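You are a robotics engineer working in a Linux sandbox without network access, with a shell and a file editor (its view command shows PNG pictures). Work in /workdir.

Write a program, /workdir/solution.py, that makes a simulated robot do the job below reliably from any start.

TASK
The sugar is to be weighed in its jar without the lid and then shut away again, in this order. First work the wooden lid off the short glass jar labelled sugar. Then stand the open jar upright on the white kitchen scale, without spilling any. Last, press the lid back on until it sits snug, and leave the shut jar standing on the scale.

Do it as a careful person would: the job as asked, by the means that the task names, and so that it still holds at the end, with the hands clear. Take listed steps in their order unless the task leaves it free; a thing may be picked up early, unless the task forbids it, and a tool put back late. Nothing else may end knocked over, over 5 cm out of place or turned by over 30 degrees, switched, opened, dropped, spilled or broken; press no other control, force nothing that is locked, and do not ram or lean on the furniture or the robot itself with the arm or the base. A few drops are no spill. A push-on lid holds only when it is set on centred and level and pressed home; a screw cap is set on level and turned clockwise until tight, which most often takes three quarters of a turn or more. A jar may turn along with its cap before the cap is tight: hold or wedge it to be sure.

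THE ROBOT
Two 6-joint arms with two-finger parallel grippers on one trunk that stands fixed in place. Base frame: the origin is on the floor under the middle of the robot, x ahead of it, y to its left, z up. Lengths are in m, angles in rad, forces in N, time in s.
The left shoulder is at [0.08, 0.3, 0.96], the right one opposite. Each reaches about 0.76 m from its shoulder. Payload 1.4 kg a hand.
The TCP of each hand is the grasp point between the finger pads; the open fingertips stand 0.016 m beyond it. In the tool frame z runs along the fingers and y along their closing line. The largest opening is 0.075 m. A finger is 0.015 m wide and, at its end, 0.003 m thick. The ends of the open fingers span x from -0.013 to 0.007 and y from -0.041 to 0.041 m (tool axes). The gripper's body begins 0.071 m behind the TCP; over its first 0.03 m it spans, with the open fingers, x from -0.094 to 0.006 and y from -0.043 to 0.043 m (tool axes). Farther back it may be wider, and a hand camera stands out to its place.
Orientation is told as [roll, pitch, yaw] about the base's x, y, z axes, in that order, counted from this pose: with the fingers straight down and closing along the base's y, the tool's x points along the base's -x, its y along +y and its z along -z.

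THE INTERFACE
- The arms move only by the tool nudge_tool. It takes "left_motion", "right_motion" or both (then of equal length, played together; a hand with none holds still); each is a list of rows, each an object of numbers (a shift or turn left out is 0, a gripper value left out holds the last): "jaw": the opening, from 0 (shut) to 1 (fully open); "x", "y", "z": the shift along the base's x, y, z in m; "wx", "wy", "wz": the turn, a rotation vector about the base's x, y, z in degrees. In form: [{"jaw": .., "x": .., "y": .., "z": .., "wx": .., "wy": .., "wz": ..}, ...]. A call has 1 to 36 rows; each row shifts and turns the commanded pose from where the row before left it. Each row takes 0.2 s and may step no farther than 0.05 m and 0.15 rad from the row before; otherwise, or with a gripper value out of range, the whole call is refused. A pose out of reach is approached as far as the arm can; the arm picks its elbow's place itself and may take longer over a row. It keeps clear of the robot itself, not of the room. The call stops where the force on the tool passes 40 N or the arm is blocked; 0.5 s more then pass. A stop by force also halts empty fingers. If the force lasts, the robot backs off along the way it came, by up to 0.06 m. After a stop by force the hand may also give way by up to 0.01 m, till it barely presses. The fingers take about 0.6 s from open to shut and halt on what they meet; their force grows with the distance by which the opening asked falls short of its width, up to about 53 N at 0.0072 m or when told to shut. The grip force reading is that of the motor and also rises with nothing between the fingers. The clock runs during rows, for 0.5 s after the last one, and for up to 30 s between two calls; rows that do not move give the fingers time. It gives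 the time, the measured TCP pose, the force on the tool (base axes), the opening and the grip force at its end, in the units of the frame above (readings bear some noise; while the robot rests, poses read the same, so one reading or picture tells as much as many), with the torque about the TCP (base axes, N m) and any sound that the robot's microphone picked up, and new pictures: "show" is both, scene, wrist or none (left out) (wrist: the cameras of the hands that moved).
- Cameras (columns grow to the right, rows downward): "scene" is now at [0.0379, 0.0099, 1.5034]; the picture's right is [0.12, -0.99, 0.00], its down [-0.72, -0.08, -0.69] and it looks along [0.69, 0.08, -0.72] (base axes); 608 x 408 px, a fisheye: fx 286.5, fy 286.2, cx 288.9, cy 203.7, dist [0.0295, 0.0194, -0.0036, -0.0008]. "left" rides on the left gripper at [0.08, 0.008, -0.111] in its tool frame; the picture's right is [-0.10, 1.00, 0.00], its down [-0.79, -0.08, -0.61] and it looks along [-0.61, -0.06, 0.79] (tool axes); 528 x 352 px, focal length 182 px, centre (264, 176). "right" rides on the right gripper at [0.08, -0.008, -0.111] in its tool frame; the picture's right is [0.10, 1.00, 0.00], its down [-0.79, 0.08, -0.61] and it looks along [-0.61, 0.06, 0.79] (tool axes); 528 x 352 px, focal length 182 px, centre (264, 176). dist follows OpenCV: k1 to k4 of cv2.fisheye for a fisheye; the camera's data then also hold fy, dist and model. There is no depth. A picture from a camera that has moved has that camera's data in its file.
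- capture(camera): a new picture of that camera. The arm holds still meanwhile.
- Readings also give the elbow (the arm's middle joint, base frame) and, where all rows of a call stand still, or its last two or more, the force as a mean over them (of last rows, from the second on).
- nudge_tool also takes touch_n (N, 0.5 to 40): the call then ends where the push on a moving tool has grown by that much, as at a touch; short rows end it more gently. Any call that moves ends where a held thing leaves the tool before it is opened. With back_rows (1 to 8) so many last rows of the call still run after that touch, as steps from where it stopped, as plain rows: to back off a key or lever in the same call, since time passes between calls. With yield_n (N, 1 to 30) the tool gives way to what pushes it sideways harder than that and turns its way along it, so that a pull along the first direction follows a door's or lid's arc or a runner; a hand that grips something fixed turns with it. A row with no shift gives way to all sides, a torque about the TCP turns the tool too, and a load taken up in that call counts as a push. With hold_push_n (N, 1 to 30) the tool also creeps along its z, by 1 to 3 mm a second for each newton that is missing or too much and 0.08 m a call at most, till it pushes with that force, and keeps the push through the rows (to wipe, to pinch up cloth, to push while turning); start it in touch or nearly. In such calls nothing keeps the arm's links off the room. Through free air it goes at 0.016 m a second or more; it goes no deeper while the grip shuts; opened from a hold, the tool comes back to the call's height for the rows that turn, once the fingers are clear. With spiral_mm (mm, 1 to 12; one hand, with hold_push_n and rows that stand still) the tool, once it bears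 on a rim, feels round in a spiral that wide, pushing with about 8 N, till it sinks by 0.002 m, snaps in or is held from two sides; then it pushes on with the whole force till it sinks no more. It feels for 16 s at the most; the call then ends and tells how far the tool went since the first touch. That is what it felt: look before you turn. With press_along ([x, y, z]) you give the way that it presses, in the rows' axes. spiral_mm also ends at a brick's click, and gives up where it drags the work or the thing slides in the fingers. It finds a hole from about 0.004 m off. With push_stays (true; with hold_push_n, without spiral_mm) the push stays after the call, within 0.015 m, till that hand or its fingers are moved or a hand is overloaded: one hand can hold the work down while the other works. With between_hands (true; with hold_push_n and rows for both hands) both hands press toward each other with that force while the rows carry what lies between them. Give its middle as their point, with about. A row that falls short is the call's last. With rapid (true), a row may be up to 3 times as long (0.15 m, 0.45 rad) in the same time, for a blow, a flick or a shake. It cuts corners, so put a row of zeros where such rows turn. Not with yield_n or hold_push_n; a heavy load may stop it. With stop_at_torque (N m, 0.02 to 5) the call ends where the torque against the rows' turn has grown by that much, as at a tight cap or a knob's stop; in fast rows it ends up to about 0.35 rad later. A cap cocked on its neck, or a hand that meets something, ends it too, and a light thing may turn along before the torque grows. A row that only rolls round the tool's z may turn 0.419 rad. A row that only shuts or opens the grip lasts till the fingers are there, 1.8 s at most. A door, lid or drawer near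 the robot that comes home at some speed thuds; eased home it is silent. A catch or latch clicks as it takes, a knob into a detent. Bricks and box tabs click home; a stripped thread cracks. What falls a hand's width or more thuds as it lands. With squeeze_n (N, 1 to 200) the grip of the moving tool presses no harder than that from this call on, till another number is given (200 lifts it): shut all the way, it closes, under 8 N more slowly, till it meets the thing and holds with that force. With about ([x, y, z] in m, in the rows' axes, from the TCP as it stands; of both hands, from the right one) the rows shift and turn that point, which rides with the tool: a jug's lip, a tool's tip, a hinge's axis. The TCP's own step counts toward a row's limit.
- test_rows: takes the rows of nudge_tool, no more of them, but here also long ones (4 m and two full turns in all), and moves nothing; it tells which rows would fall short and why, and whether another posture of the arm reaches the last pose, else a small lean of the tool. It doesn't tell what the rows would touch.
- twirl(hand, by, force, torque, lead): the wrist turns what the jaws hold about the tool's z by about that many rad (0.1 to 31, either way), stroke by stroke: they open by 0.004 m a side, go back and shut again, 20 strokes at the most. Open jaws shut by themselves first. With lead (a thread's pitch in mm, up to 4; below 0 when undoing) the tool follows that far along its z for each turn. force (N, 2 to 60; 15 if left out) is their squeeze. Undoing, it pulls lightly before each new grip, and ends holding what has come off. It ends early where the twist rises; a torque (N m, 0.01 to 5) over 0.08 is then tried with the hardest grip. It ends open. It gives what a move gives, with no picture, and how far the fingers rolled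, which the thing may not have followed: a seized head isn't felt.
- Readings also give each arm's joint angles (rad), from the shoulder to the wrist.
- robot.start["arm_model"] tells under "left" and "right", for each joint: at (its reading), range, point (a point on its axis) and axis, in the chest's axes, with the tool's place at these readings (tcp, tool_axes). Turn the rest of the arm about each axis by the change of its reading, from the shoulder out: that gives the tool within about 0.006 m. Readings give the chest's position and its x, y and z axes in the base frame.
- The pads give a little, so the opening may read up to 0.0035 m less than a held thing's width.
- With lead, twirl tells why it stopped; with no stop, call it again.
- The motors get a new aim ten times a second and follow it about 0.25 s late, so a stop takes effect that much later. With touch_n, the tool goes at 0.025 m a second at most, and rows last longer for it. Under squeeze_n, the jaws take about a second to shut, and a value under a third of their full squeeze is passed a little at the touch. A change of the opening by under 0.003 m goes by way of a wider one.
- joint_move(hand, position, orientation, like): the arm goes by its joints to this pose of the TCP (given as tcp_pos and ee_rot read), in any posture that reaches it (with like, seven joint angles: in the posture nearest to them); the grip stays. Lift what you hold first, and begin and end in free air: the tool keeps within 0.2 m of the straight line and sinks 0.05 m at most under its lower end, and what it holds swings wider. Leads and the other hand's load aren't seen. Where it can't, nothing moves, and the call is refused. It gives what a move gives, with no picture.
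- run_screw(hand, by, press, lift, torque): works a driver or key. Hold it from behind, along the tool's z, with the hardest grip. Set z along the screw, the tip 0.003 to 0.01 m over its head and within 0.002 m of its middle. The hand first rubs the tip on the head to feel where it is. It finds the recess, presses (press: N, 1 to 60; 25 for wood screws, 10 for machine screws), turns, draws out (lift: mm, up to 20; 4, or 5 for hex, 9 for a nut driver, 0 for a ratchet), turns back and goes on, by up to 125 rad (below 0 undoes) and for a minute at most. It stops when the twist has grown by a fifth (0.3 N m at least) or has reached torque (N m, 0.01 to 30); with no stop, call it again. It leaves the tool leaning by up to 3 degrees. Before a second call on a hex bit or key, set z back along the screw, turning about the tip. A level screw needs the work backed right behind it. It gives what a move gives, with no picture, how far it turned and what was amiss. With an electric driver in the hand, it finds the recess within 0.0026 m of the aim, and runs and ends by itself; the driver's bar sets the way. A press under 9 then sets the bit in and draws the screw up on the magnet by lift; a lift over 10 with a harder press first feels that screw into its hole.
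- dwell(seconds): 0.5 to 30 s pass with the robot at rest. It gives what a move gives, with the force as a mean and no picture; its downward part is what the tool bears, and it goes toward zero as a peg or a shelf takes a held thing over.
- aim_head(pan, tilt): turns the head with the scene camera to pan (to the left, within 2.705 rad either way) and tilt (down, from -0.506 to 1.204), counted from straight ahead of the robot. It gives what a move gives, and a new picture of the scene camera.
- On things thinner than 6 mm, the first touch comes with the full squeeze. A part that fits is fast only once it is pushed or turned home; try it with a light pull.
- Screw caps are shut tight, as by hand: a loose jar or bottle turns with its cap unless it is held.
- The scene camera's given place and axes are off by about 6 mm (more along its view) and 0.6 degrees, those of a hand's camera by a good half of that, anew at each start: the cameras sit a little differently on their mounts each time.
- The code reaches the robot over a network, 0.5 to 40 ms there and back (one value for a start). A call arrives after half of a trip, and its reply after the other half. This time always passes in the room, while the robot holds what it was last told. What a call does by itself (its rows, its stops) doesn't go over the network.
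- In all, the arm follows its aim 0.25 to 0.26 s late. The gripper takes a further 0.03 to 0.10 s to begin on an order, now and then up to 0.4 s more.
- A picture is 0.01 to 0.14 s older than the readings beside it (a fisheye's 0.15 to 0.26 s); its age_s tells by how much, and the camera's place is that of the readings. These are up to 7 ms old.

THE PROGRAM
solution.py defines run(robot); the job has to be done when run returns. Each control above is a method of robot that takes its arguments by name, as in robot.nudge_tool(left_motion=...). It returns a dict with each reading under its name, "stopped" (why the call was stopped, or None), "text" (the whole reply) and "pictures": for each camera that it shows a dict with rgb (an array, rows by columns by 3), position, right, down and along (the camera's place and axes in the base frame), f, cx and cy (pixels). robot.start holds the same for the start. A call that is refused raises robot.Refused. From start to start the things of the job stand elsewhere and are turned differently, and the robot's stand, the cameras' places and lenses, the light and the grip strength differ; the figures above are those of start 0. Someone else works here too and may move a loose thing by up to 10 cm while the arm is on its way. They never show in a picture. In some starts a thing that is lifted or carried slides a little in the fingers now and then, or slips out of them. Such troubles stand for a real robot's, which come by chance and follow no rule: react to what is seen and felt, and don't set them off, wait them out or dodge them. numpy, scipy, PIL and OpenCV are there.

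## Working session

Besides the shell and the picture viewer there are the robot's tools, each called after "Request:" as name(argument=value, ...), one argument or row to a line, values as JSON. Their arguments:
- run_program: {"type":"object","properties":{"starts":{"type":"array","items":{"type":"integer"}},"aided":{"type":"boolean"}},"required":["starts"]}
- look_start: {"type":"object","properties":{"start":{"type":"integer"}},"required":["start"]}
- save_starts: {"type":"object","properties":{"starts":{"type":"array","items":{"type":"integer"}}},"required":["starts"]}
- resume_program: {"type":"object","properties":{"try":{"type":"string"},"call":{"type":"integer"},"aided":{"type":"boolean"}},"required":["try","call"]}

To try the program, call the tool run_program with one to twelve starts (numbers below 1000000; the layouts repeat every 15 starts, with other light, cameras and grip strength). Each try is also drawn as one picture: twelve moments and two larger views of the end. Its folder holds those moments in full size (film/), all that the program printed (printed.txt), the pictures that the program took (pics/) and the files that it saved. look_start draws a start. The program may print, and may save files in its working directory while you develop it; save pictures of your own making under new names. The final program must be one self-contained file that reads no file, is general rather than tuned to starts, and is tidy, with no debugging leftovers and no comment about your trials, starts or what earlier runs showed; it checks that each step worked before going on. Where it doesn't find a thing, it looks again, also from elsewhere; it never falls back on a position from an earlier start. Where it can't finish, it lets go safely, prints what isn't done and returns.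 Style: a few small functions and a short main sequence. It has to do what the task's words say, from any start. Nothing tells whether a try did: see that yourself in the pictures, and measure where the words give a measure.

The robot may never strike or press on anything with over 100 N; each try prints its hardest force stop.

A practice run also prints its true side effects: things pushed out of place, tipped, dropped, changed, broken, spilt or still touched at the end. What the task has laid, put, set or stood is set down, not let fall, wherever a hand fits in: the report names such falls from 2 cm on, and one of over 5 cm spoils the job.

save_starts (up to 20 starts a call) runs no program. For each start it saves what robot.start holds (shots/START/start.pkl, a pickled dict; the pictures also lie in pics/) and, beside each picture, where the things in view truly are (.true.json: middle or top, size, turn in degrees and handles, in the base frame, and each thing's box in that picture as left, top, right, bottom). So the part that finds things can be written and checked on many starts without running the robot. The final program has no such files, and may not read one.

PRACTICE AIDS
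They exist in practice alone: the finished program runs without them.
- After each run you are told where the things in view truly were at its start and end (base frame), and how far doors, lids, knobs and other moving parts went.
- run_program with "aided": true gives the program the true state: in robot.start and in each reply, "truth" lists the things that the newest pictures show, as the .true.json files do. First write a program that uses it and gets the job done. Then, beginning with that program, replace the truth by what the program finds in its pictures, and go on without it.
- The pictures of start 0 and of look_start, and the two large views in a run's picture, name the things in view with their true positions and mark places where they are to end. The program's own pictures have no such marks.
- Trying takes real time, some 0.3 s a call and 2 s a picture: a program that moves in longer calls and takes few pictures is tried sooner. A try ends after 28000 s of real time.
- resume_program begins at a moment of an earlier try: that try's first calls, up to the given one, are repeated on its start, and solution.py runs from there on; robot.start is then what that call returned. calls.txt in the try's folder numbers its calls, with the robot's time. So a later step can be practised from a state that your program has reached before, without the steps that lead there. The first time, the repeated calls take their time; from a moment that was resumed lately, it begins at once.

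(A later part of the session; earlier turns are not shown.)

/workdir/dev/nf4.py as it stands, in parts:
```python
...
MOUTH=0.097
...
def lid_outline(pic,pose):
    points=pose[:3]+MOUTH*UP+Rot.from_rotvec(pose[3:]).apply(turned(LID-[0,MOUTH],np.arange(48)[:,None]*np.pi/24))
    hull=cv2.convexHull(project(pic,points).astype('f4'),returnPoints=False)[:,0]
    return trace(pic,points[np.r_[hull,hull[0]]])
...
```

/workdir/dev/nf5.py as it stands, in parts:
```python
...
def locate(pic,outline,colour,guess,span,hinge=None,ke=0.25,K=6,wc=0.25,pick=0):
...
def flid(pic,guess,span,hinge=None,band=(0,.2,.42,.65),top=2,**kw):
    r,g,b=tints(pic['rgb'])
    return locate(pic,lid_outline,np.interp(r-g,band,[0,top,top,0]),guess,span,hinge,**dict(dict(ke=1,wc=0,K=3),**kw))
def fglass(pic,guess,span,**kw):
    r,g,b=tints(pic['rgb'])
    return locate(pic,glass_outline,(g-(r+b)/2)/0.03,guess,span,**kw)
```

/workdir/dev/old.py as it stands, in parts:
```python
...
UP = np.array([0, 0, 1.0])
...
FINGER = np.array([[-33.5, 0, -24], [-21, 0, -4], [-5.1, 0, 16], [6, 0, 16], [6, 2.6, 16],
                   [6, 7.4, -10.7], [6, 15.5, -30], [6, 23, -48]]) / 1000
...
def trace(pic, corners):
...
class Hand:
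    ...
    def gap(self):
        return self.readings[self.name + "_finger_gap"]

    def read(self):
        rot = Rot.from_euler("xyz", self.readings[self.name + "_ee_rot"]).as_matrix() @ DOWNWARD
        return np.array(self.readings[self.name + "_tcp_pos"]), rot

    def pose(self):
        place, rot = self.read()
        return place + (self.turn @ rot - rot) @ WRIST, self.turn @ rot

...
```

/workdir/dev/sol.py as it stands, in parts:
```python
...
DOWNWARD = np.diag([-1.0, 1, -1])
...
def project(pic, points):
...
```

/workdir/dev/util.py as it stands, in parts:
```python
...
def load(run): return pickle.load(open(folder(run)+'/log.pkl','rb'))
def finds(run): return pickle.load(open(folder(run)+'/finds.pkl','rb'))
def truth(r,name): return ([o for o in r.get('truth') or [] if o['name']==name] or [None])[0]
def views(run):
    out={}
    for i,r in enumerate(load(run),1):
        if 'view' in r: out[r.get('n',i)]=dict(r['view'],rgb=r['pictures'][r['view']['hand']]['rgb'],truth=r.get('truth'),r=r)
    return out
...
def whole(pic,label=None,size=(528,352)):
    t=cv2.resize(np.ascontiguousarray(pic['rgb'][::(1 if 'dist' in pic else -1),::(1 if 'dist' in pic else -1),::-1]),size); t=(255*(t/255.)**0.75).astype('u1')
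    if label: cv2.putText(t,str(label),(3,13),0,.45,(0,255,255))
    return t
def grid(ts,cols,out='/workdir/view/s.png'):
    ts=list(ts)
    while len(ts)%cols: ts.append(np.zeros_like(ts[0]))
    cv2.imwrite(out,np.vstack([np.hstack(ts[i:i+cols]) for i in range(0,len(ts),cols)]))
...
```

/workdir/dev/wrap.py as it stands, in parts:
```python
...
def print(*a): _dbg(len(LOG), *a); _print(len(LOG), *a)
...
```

```bash
cd /workdir/dev && cat > t30.py <<'E'
from nf5 import *
ts=[]
for run in ('022_start21','021_start3','022_start17'):
    V=views(run)
    for name,n,a,old in finds(run):
        v=V.get(n)
        if name=='find_lid' and v['hand']=='right' and 'close_in' in v['r']['where'] and a[1]>0.015:
            p,c,s=flid(v,a[0],a[1],pick=.8,wc=.15); T=np.array(truth(v,'sugar jar')['centre'])-[0,0,.054]
            q,c2,_=fglass(v,a[0],a[1])
            print(run,n,(p[:3]-T)*1e3,c,(q[:3]-T)*1e3,c2)
            v=dict(v,rgb=v['rgb'].copy())
            for u in project(v,lid_outline(v,p)[0])[::2]: cv2.circle(v['rgb'],tuple(u.round().astype(int)),0,(0,255,0))
            ts.append(whole(v,run+' %d'%n))
grid(ts,2)
E
python t30.py
```

```text
022_start21 56 [ 9.2 14.9 -5.1] 0.7767490744590759 [ 15.2 -47.1  34.1] 0.43437811732292175
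022_start21 59 [  5.3  51.4 -33.3] 0.1785946637392044 [ 37.8  32.5 -17.1] 0.2697639763355255
021_start3 53 [ 0.6  0.7 -2.6] 0.7793062925338745 [ 22.1  49.4 -22.3] 0.3951711356639862
021_start3 56 [4.7 3.2 0.7] 0.44014981389045715 [19.1 27.9 -7.1] 0.24524928629398346
022_start17 57 [-10.9   3.9   3.5] 0.6354689598083496 [65.7 28.2  6.8] 0.3272484540939331
022_start17 60 [-9.6  4.5  3.6] 0.49076876044273376 [16.4 46.1 -7.9] 0.2837052345275879
```

View /workdir/view/s.png

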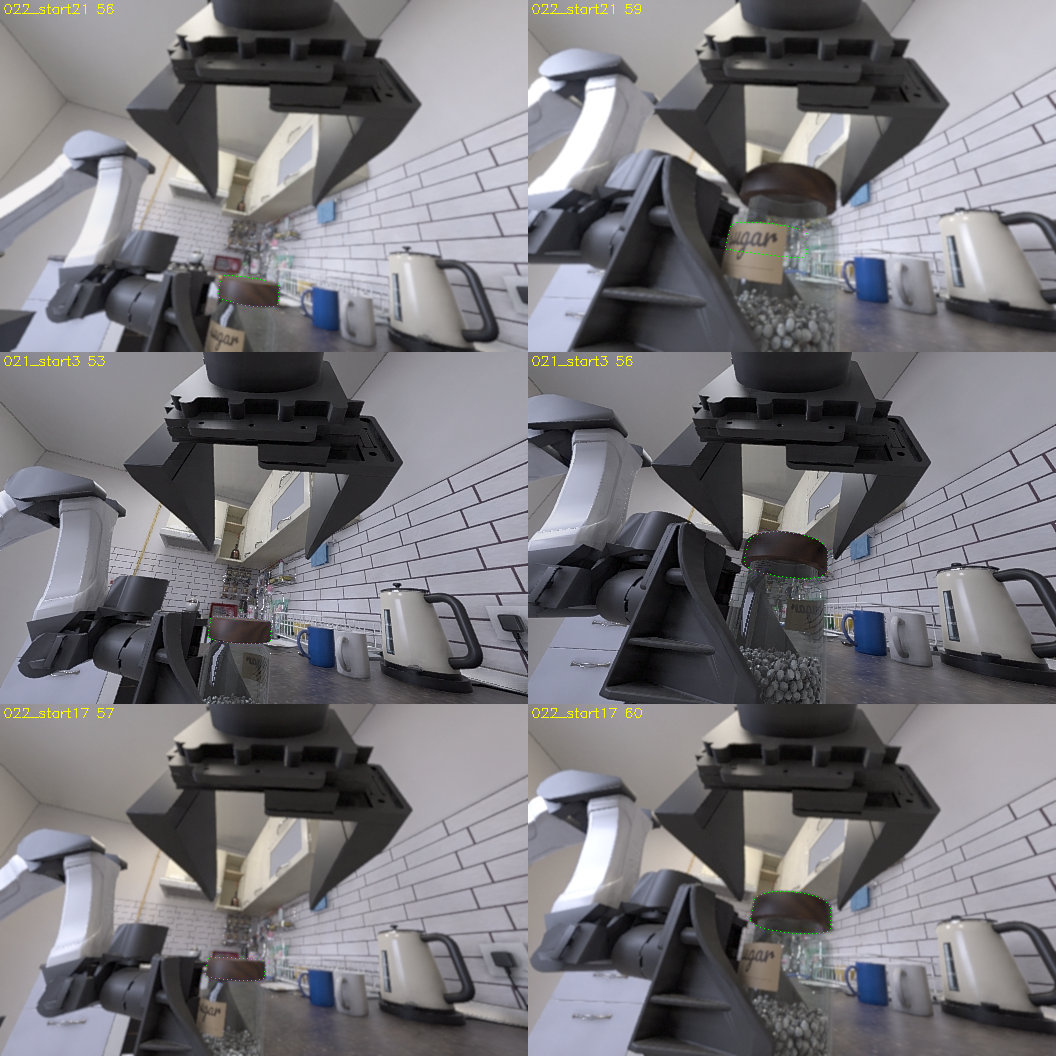

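```bash
cd /workdir/dev && tail -16 ../runs/022_start19/debug.txt | cut -c1-230; python util.py 022_start19 96 117 | cut -c1-200; grep -h "open_jar/close_in right" ../runs/02[12]*/debug.txt | awk '{print $0}' | sed 's/.*turn//; s/gap.*//' | awk 'NR%4==0' | tr '\n' ' '
```

```text
       find_lid [646.1  97.8 896.4] 0.602 0.702
81 fetch/carry left t 96 [585.2  95.1 961.4] az -40 th 69.1 roll -0.9 turn [ 1. -2. -1.] gap 0.0694 [('jar', array([580.,  94., 895.]), 2), ('lid', array([580.,  96., 895.]), 2)]
       find_lid [590.1  91.7 898.2] 0.548 0.688
88 fetch left t 103 [584.9  95.1 945. ] az -40 th 68.1 roll -0.1 turn [ 0.8 -1.9 -1. ] gap 0.0751 [('jar', array([576.,  96., 880.]), 0), ('lid', array([576.,  96., 880.]), 0)]
       find_lid [585.5  91.7 880. ] 0.611 0.695
96 open_jar/close_in right t 114 [ 528.7  -24.  1047.7] az 72 th 74.1 roll 6.7 turn [-1.3  7.8  0.4] gap 0.0751 [('jar', array([577.,  98., 880.]), 0), ('lid', array([577.,  98., 880.]), 0)]
       find_lid [552.4 116.8 887.8] 0.765 0.783
98 open_jar/close_in right t 116 [ 528.8   52.5 1010.7] az 71 th 76.8 roll -1.1 turn [-2.9  7.4  0.9] gap 0.0751 [('jar', array([577.,  98., 880.]), 0), ('lid', array([577.,  98., 880.]), 0)]
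       find_lid [547.7 110.9 886.4] 0.801 0.906
101 open_jar/close_in right t 119 [537.9  81.9 994.3] az 70 th 77.7 roll -0.6 turn [-3.3  7.1  0.9] gap 0.0751 [('jar', array([577.,  98., 880.]), 0), ('lid', array([577.,  98., 880.]), 0)]
       find_lid [547.9 110.7 886.9] 0.876 0.921
111 open_jar/close_in right t 127 [545.6 103.7 993.8] az 70 th 77.7 roll -0.2 turn [-3.5  7.1  0.9] gap 0.0751 [('jar', array([577.,  98., 880.]), 0), ('lid', array([577.,  98., 880.]), 0)]
   !! 113 open_jar/go stopped in row 2 (right hand): the arm was blocked; the commanded pose is now the measured one ['stopped in row 2 (right hand): the arm was blocked; the commanded pose is now the measured one']
113 Not finished: stopped in row 2 (right hand): the arm was blocked; the commanded pose is now the measured one
115  left t 131 [581.2  97.9 901.9] az -40 th 90.0 roll 0.2 turn [ 1.1 -2.1 -0.5] gap 0.0692 [('jar', array([577.,  98., 880.]), 0), ('lid', array([577.,  98., 880.]), 0)]
116  right t 132 [546.1 102.9 992.9] az 70 th 77.7 roll 0.1 turn [-3.4  7.2  0.8] gap 0.0698 [('jar', array([577.,  98., 880.]), 0), ('lid', array([577.,  98., 880.]), 0)]
96 open_jar/close_in/look r 1 d [0. 0. 0.] [0. 0. 0.] at [ 544.   -22.2 1062.2] th 77.9 lead [-0.1  0.7  1.1] [0.1 0.8 0.6] F [-3.9 -1.8 -0.6] 0.0751 0.0  
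97 _jar/close_in/reach/go r 5 d [ -1.2  78.2 -35.1] [ 1.3 -7.8 -0.4] at [ 543.5   55.6 1032. ] th 82.1 lead [-0.8  1.1 -3.8] [0.  1.  0.1] F [-1.8 -1.9  1.7] 0.0751 0.0  
98 open_jar/close_in/look r 1 d [0. 0. 0.] [0. 0. 0.] at [ 543.3   55.7 1032. ] th 82.0 lead [-0.6  1.  -3.8] [ 0.  1. -0.] F [-0.5 -0.6  1.1] 0.0751 0.1  
99 _jar/close_in/reach/go r 2 d [ 8.  28.5 -8. ] [ 1.6  0.4 -0.3] at [ 549.    83.6 1017.8] th 83.0 lead [1.7 1.6 2.4] [0.3 0.7 0.2] F [-9.3 -5.7 -0.6] 0.0751 0.0  
100 _jar/close_in/reach/go r 1 d [ 2.3  2.  -0.9] [0.3 0.  0.1] at [ 551.5   85.4 1017. ] th 83.3 lead [1.6 1.8 2.3] [0.3 0.8 0.2] F [-5.3 -2.3  0.3] 0.0751 0.0  
101 open_jar/close_in/look r 1 d [0. 0. 0.] [0. 0. 0.] at [ 551.5   85.4 1017.1] th 83.4 lead [1.6 1.8 2.2] [0.3 0.8 0.3] F [-4.3 -2.8 -0.4] 0.0751 0.1  
102 _jar/close_in/reach/go r 2 d [ 7.7 22.   1.7] [ 0.5  0.3 -0. ] at [ 560.1  106.4 1021.7] th 84.3 lead [ 0.7  2.8 -0.6] [-0.   1.6  0.1] F [-7.8 -4.5 -0.9] 0.0751 0.1  
103 _jar/close_in/reach/go r 1 d [-1.1  1.2 -3.1] [-0.3  0.9 -0.1] at [ 559.5  107.8 1020.1] th 83.9 lead [ 0.2  2.6 -2.1] [-0.2  1.8 -0.1] F [-5.  -3.9  0.2] 0.0751 0.1  
104 _jar/close_in/reach/go r 1 d [-0.5 -0.2 -1.5] [-0.2  0.2 -0.3] at [ 560.2  108.3 1018.1] th 83.4 lead [-1.   1.9 -1.5] [-0.1  1.4  0. ] F [-5.5 -3.2 -0.1] 0.0751 0.0  
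105 _jar/close_in/reach/go r 1 d [-1.2 -0.7  0.5] [ 0.  -0.5  0.1] at [ 560.1  108.9 1019.7] th 83.7 lead [-2.   0.6 -2.6] [-0.3  1.2  0.1] F [5.7 3.2 0.3] 0.0751 0.1  
106 _jar/close_in/reach/go r 1 d [-1.1 -1.3 -1.1] [-0.2 -0.2  0.1] at [ 558.5  107.8 1013.3] th 83.1 lead [-1.5  0.4  2.7] [-0.1  0.3  0.2] F [5.7 3.4 0.7] 0.0751 0.0  
107 _jar/close_in/reach/go r 1 d [ 0.5 -0.2  5.3] [ 0.3 -0.8  0.1] at [ 558.6  108.  1012.8] th 83.1 lead [-1.1 -0.   8.6] [ 0.3 -0.1  0.2] F [-2.  -1.5 -0.1] 0.0751 0.0  
108 _jar/close_in/reach/go r 1 d [ 0.4 -0.4  5.8] [ 0.3 -0.5  0. ] at [ 559.   107.6 1014.9] th 83.4 lead [-1.  -0.  12.3] [ 0.4 -0.3  0.2] F [ 3.8  2.1 -0.9] 0.0751 0.1  
109 _jar/close_in/reach/go r 1 d [ 0.  -0.   3.7] [ 0.1 -0.2  0. ] at [ 558.9  107.7 1015.7] th 83.4 lead [-0.9 -0.1 15.3] [ 0.7 -0.4  0.3] F [ 4.2  2.3 -0.9] 0.0751 0.0  
110 _jar/close_in/reach/go r 1 d [ 0.1 -0.1  2.9] [ 0.2 -0.1  0. ] at [ 558.5  107.7 1016. ] th 83.3 lead [-0.4 -0.2 17.9] [ 0.9 -0.7  0.3] F [-0.2 -0.9 -2.2] 0.0751 0.1  
111 open_jar/close_in/look r 1 d [0. 0. 0.] [0. 0. 0.] at [ 559.1  107.5 1017.4] th 83.6 lead [-1.  -0.  16.5] [ 0.8 -0.4  0.3] F [ 2.5  0.8 -2. ] 0.0751 0.0  
112 open_jar/close_in/grip r 3 d [0. 0. 0.] [0. 0. 0.] at [ 558.8  107.6 1017.2] th 83.5 lead [-0.7 -0.1 16.7] [ 0.7 -0.5  0.3] F [0.7 0.2 0. ] 0.0698 56.7  
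113 open_jar/go r 2 d [ 2.1  2.1 23.7] [ 2.2 -3.4  0.2] at [ 559.3  106.7 1016.1] th 83.5 lead [ 0.9  2.9 41.6] [ 3.  -3.9  0.6] F [-0.3  0.4  0.5] 0.0698 56.3  stopped in row 2 (right hand): the arm 
115 look l 1 d [0. 0. 0.] [0. 0. 0.] at [580.9  98.7 898. ] th 89.0 lead [ -9.5   3.5 -33.4] [ 1.1  6.4 -0.7] F [-0.1 -0.1 -0.3] 0.0692 57.1  
116 look r 1 d [0. 0. 0.] [0. 0. 0.] at [ 559.3  106.7 1016.1] th 83.5 lead [0. 0. 0.] [0. 0. 0.] F [-0.2 -0.4 -0.3] 0.0698 56.4  
 [-2.2 -2.1  0.1]   [ 1.5 -1.3  0.2]   [-1.7  5.5 -1.1]   [-2.3  4.3 -1.5]   [-1.8 -0.7  0.1]   [ 0.4 -2.9 -0.3]   [-2.2  2.5 -0. ]   [-1.1  0.7 -0.8]   [-2.8 -1.8  0.1]   [-0.7  0.6  1. ]   [-2.  -2.1  0.1]   [ 1.9 -0.9  0.6]   [-2.1  2.5 -0.1]   [-1.   1.  -0.8]   [-3.5  7.1  0.9]   [-2.7 -1.7 -0. ]   [-0.4 -1.1  0.8]   [-0.9 -1.6  0.4]   [-2.4 -4.2  0.1]   [0.1 0.8 0.8]   [-1.4  6.  -0.5]   [-2.8  3.5 -2.3]  
```

```bash
cd /workdir/dev && cat > t31.py <<'E'
from util import *
import os,sys
G={}; Z={}
for d in sorted(glob.glob('/workdir/runs/'+sys.argv[1])):
    run=os.path.basename(d); V=views(run); T={'left':[],'right':[]}
    for n,v in V.items():
        r=v['r']; h=v['hand']; rot=Rot.from_euler('xyz',r[h+'_ee_rot']).as_matrix()@DOWNWARD
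        T[h].append((n,r['where'],np.degrees(Rot.from_matrix(v['rot']@rot.T).as_rotvec()),r[h+'_finger_gap']))
    for h,L in T.items():
        for i in range(1,len(L)-1):
            e=L[i][2]-np.median([L[j][2] for j in (i-1,i,i+1)],0)
            if np.abs(e).max()>0.9: print(run,h,L[i][0],L[i][1],L[i][3],e,L[i-1][2],L[i][2],L[i+1][2])
E
python t31.py '02[12]*'; cat kin.py | head -40
```

```text
021_start1 left 126 weigh/carry/look 0.0706 [ 0.2 -1.1 -0.1] [0.4 2.7 2. ] [1.1 1.2 1.8] [1.  2.4 1.8]
021_start14 left 89 weigh/close_in/look 0.0749 [-0.   1.8 -0.1] [ 0.4 -2.2  0.2] [ 0.4  0.1 -0.1] [ 0.5 -1.7 -0. ]
021_start14 left 131 shut_jar/look 0.0751 [ 0.  -1.5 -0. ] [ 0.2 -1.5 -0.3] [ 0.2 -3.2 -0.4] [ 0.2 -1.7 -0.3]
021_start3 left 96 weigh/close_in/look 0.0749 [ 0.   1.8 -0. ] [-0.2 -2.4  1.7] [-0.1 -0.   1.7] [-0.1 -1.9  1.8]
021_start9 left 41 fetch/look 0.0748 [ 0.  -2.8  0. ] [-0.1 -0.3 -0.1] [-0.1 -3.1  0.1] [-0.4 -0.3  0.1]
021_start9 left 86 weigh/close_in/look 0.0751 [-0.1  1.6 -0. ] [-0.1 -1.2 -0. ] [-0.2  1.7 -0.1] [-0.1  0.1 -0.1]
021_start9 right 69 open_jar/look 0.0681 [ 0.  -2.4 -0.9] [-0.7  0.6  1. ] [-0.2 -1.8 -0.3] [-0.   0.9  0.6]
022_start16 left 16 fetch/close_in/look 0.075 [-0.3  0.   1.3] [0.1 1.5 1.7] [-0.2  1.7  2.9] [0.3 1.9 1.5]
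022_start17 left 107 weigh/carry/look 0.0703 [-0.9 -0.  -0.2] [-3.8 -0.6  0.6] [-4.7 -0.6  0.4] [-3.7  0.3  0.7]
022_start20 left 18 fetch/close_in/look 0.0749 [-0.2 -0.   1. ] [ 0.9 -1.  -1.1] [ 0.6 -1.  -0.1] [ 0.8 -1.  -1.2]
022_start22 left 135 weigh/carry/look 0.0695 [ 0.  -1.2 -0.2] [-0.9  3.3  1.7] [-0.6  2.2  1.4] [-0.3  3.4  1.7]
022_start23 left 85 weigh/close_in/look 0.0749 [0.  2.5 0.1] [ 0.4 -3.9  1.9] [ 0.3 -1.4  1.9] [ 0.2 -3.9  1.7]
022_start25 left 88 weigh/close_in/look 0.0749 [-0.1 -1.2  0. ] [ 0.7 -1.8  1. ] [ 0.6 -2.9  1.1] [ 0.7 -1.7  1.1]
022_start26 left 98 weigh/close_in/look 0.0752 [0.  1.9 0. ] [0.2 3.6 1.1] [0.3 5.5 1.1] [0.5 2.7 0.9]
022_start26 left 104 weigh/close_in/look 0.0752 [ 0.  -1.2 -0.2] [0.3 5.5 1.1] [0.5 2.7 0.9] [0.5 4.  1.1]
022_start26 left 110 weigh/carry/look 0.0707 [0.  1.  0.2] [0.5 2.7 0.9] [0.5 4.  1.1] [1.7 3.  0.8]
import numpy as np, pickle
from scipy.spatial.transform import Rotation as Rot
from scipy.optimize import least_squares
S=pickle.load(open('/workdir/shots/0/start.pkl','rb'))
M=S['arm_model']
J=[0,1,3,4,5,6]
def fk(h,q,full=False):
    m=M[h]; R=np.eye(3); t=np.zeros(3); pts=[]
    for k,j in enumerate(J):
        a=np.array(m['axis'][j]);a/=np.linalg.norm(a); p=np.array(m['point'][j])
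        pts.append(R@p+t+[0,0,.96])
        Q=Rot.from_rotvec(a*(q[k]-m['at'][j])).as_matrix()
        t=t+R@(p-Q@p); R=R@Q
    P=R@np.array(m['tcp'])+t+[0,0,.96]; A=R@np.array(m['tool_axes']).T
    return (P,A,pts) if full else (P,A)
R0=np.diag([-1.,1,-1])
def ori(az,th,roll=0):
    return Rot.from_euler('ZY',[az,-th],degrees=True).as_matrix()@R0@Rot.from_euler('z',roll,degrees=True).as_matrix()
def ik(h,P,A,q0=None):
    m=M[h]; lo=np.array([m['range'][j][0] for j in J]); hi=np.array([m['range'][j][1] for j in J])
    if q0 is None: q0=np.array([m['at'][j] for j in J])
    def r(q):
        p,a=fk(h,q); return np.r_[(p-P)*5,Rot.from_matrix(a@A.T).as_rotvec()]
    s=least_squares(r,np.clip(q0,lo+1e-3,hi-1e-3),bounds=(lo,hi))
    return s.x,np.linalg.norm(s.fun),np.min(np.minimum(s.x-lo,hi-s.x))
if __name__=='__main__':
    np.set_printoptions(precision=2,suppress=True)
    for name,h,P in [('R mid jar','right',(0.55,0.03,0.93)),('L mid lid','left',(0.55,0.03,0.99)),('R far pan jar','right',(0.68,-0.062,0.96)),('R far pan lid','right',(0.68,-0.062,1.02)),('L far pan lid','left',(0.68,-0.112,1.02)),('L far pan jar','left',(0.68,-0.112,0.96))]:
        print(name,P)
        s=1 if h=='right' else -1
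        for roll in (0,180):
          for th in (30,45,60,75,90):
            row=''
            for az in range(-15,136,15):
                A=ori(s*az,th,roll)
                best=min((ik(h,np.array(P),A,q0) for q0 in ([None] if roll==0 else [np.array([.3,1.,1,0.5,.5,1.5]),np.array([.3,1.,1,0.5,2.5,-1.5]),np.array([.3,1.,1,0.5,.5,-1.5]),np.array([.3,1.,1,0.5,2.5,1.5])])),key=lambda z:z[1])
                row+=f'{az:4d}:'+(f'{best[2]:.2f}' if best[1]<2e-3 else ' -- ')
            if '.' in row: print('  roll',roll,'th',th,row)
```

```bash
cd /workdir/dev && cat > t32.py <<'E'
from nf5 import *
import old,time
E=[]
for s in range(35):
    S=pickle.load(open(f'/workdir/shots/{s}/start.pkl','rb'))
    for n in ('left','right'):
        h=old.Hand(None,n,dict(S)); place,rot=h.read(); edge=FINGER+[0,h.gap()/2,0]; pic=S['pictures'][n]
        def outline(pic,pose):
            return [np.concatenate(p) for p in zip(*(trace(pic,pose[:3]+MOUTH*UP+e@rot.T) for e in (edge,edge[::-1]*[1,-1,1])))]
        grey=np.sqrt(cv2.GaussianBlur(pic['rgb'].astype('f4').mean(2),(0,0),0.8)); row=[h.mount*1e3]
        for k,kw in ((2,dict(ke=1,wc=.15)),(2,dict(ke=2,wc=1)),(1,dict(ke=1,wc=.3)),(4,dict(ke=3,wc=1))):
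            p,c,_=locate(pic,outline,-grey/k,place-MOUTH*UP,0.008,pick=.8,**kw); row.append((place-p[:3]-MOUTH*UP)@rot*1e3)
        E.append(row)
E=np.array(E); print(E[:,0].mean(0),E[:,0].std(0))
for i in range(1,5):
    d=E[:,i]-E[:,0]; print(d.mean(0),d.std(0),np.abs(d).max(0),E[:,i].std(0))
E
time python t32.py
```

```text
[-0.4  0.1  1.6] [3.2 2.1 3.9]
[-0.  0. -0.] [0.1 0.  0.4] [0.4 0.1 1.2] [3.2 2.1 4. ]
[-0.  -0.   0.1] [0.1 0.  0.4] [0.4 0.1 0.9] [3.2 2.1 3.9]
[-0.   0.  -0.1] [0.1 0.  0.5] [0.5 0.1 1.5] [3.2 2.1 4. ]
[-0.   0.   0.2] [0.1 0.  0.3] [0.2 0.1 0.8] [3.2 2.1 3.9]
real	0m16.124s
user	0m14.978s
sys	0m0.992s
```

```bash
cd /workdir/dev && cat > t33.py <<'E'
from util import *
for run,a,b in (('022_start19',90,117),('022_start18',76,85),('021_start0',93,99)):
    for r in load(run):
        if a<=r['n']<=b and 'left_contact_force' in r and (r['n']%4==0 or r['n']>b-6): print(run,r['n'],r['args'][0],[k for k in r['args'][1]],r['left_contact_force'],r['left_tcp_pos'],r['right_contact_force'],r['right_finger_gap'],(r['stopped'] or '')[:60])
r=[r for r in load('022_start19') if r['args'][0]=='aim_head'][0]; print(r.keys())
E
python t33.py
```

```text
022_start19 92 nudge_tool ['left_motion'] [0.6, -0.8, 3.4] [0.5813, 0.0991, 0.8976] [1.0, 0.0, 0.2] 0.0751 
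022_start19 96 nudge_tool ['right_motion', 'show'] [0.0, -0.7, 3.2] [0.5808, 0.0991, 0.8967] [-3.9, -1.8, -0.6] 0.0751 
022_start19 100 nudge_tool ['right_motion'] [0.1, -1.1, 2.8] [0.5808, 0.0991, 0.8967] [-5.3, -2.3, 0.3] 0.0751 
022_start19 104 nudge_tool ['right_motion'] [0.5, -0.2, 4.4] [0.5809, 0.0992, 0.8967] [-5.5, -3.2, -0.1] 0.0751 
022_start19 108 nudge_tool ['right_motion'] [0.1, 0.0, 4.2] [0.5808, 0.0992, 0.8967] [3.8, 2.1, -0.9] 0.0751 
022_start19 112 nudge_tool ['right_motion'] [-0.1, -0.8, 3.9] [0.5808, 0.0992, 0.8967] [0.7, 0.2, 0.0] 0.0698 
022_start19 113 nudge_tool ['right_motion'] [-0.2, 0.2, 1.2] [0.5809, 0.0987, 0.8981] [-0.3, 0.4, 0.5] 0.0698 stopped in row 2 (right hand): the arm was blocked; the comm
022_start19 114 aim_head ['pan', 'tilt'] [0.2, 0.0, 0.5] [0.5809, 0.0987, 0.898] [-1.1, -0.5, 0.6] 0.0698 
022_start19 115 nudge_tool ['left_motion', 'show'] [-0.1, -0.1, -0.3] [0.5809, 0.0987, 0.898] [0.2, 0.1, -0.4] 0.0698 
022_start19 116 nudge_tool ['right_motion', 'show'] [-0.3, -0.8, 0.5] [0.5809, 0.0987, 0.898] [-0.2, -0.4, -0.3] 0.0698 
022_start18 76 nudge_tool ['right_motion'] [-1.3, -0.5, 4.4] [0.5776, 0.0981, 0.8906] [-0.5, -0.5, -2.0] 0.0692 
022_start18 80 nudge_tool ['right_motion'] [-0.9, -0.2, 5.0] [0.5777, 0.0981, 0.8906] [5.7, 3.4, -2.0] 0.0692 
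022_start18 81 nudge_tool ['right_motion', 'show'] [-0.5, -0.5, 5.2] [0.5777, 0.0981, 0.8906] [1.2, 0.6, -2.3] 0.0692 
022_start18 82 nudge_tool ['right_motion'] [-0.7, 0.5, 5.2] [0.5777, 0.098, 0.8906] [8.5, 3.0, 0.7] 0.0584 
022_start18 83 aim_head ['pan', 'tilt'] [-0.5, -0.3, 5.3] [0.5777, 0.0981, 0.8906] [3.3, 1.6, -0.6] 0.0003 
022_start18 84 nudge_tool ['left_motion', 'show'] [-0.1, -0.3, 0.0] [0.578, 0.098, 0.8919] [-0.1, 0.7, -0.2] 0.0003 stopped in row 1 (right hand): the held thing left the tool;
021_start0 94 nudge_tool ['left_motion', 'show'] [-0.3, 0.5, -6.3] [0.5408, 0.0005, 0.9652] [-2.5, 1.3, 0.7] 0.0684 
021_start0 95 nudge_tool ['left_motion'] [-0.8, 0.4, -0.3] [0.5531, -0.0196, 1.0091] [0.1, 0.2, 0.5] 0.0684 stopped in row 2 (left hand): the held thing left the tool; 
021_start0 96 aim_head ['pan', 'tilt'] [0.3, 0.4, -0.5] [0.5531, -0.0196, 1.0091] [-0.5, 0.4, -0.4] 0.0684 
021_start0 97 nudge_tool ['left_motion', 'show'] [-0.1, -0.4, 0.2] [0.5531, -0.0196, 1.0091] [-0.9, 0.1, -0.9] 0.0684 
021_start0 98 nudge_tool ['right_motion', 'show'] [-0.3, -0.8, 0.1] [0.5531, -0.0196, 1.0091] [0.4, 0.1, 0.4] 0.0684 
dict_keys(['stopped', 'text', 'time', 'left_tcp_pos', 'left_ee_rot', 'left_contact_force', 'left_ft_torque', 'left_finger_gap', 'left_grip_force', 'left_joint angles', 'left_elbow', 'right_tcp_pos', 'right_ee_rot', 'right_contact_force', 'right_ft_torque', 'right_finger_gap', 'right_grip_force', 'right_joint angles', 'right_elbow', 'chest position', 'chest axes', 'head pan, tilt', 'truth', 'pictures', 'args', 'n', 'where'])
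```

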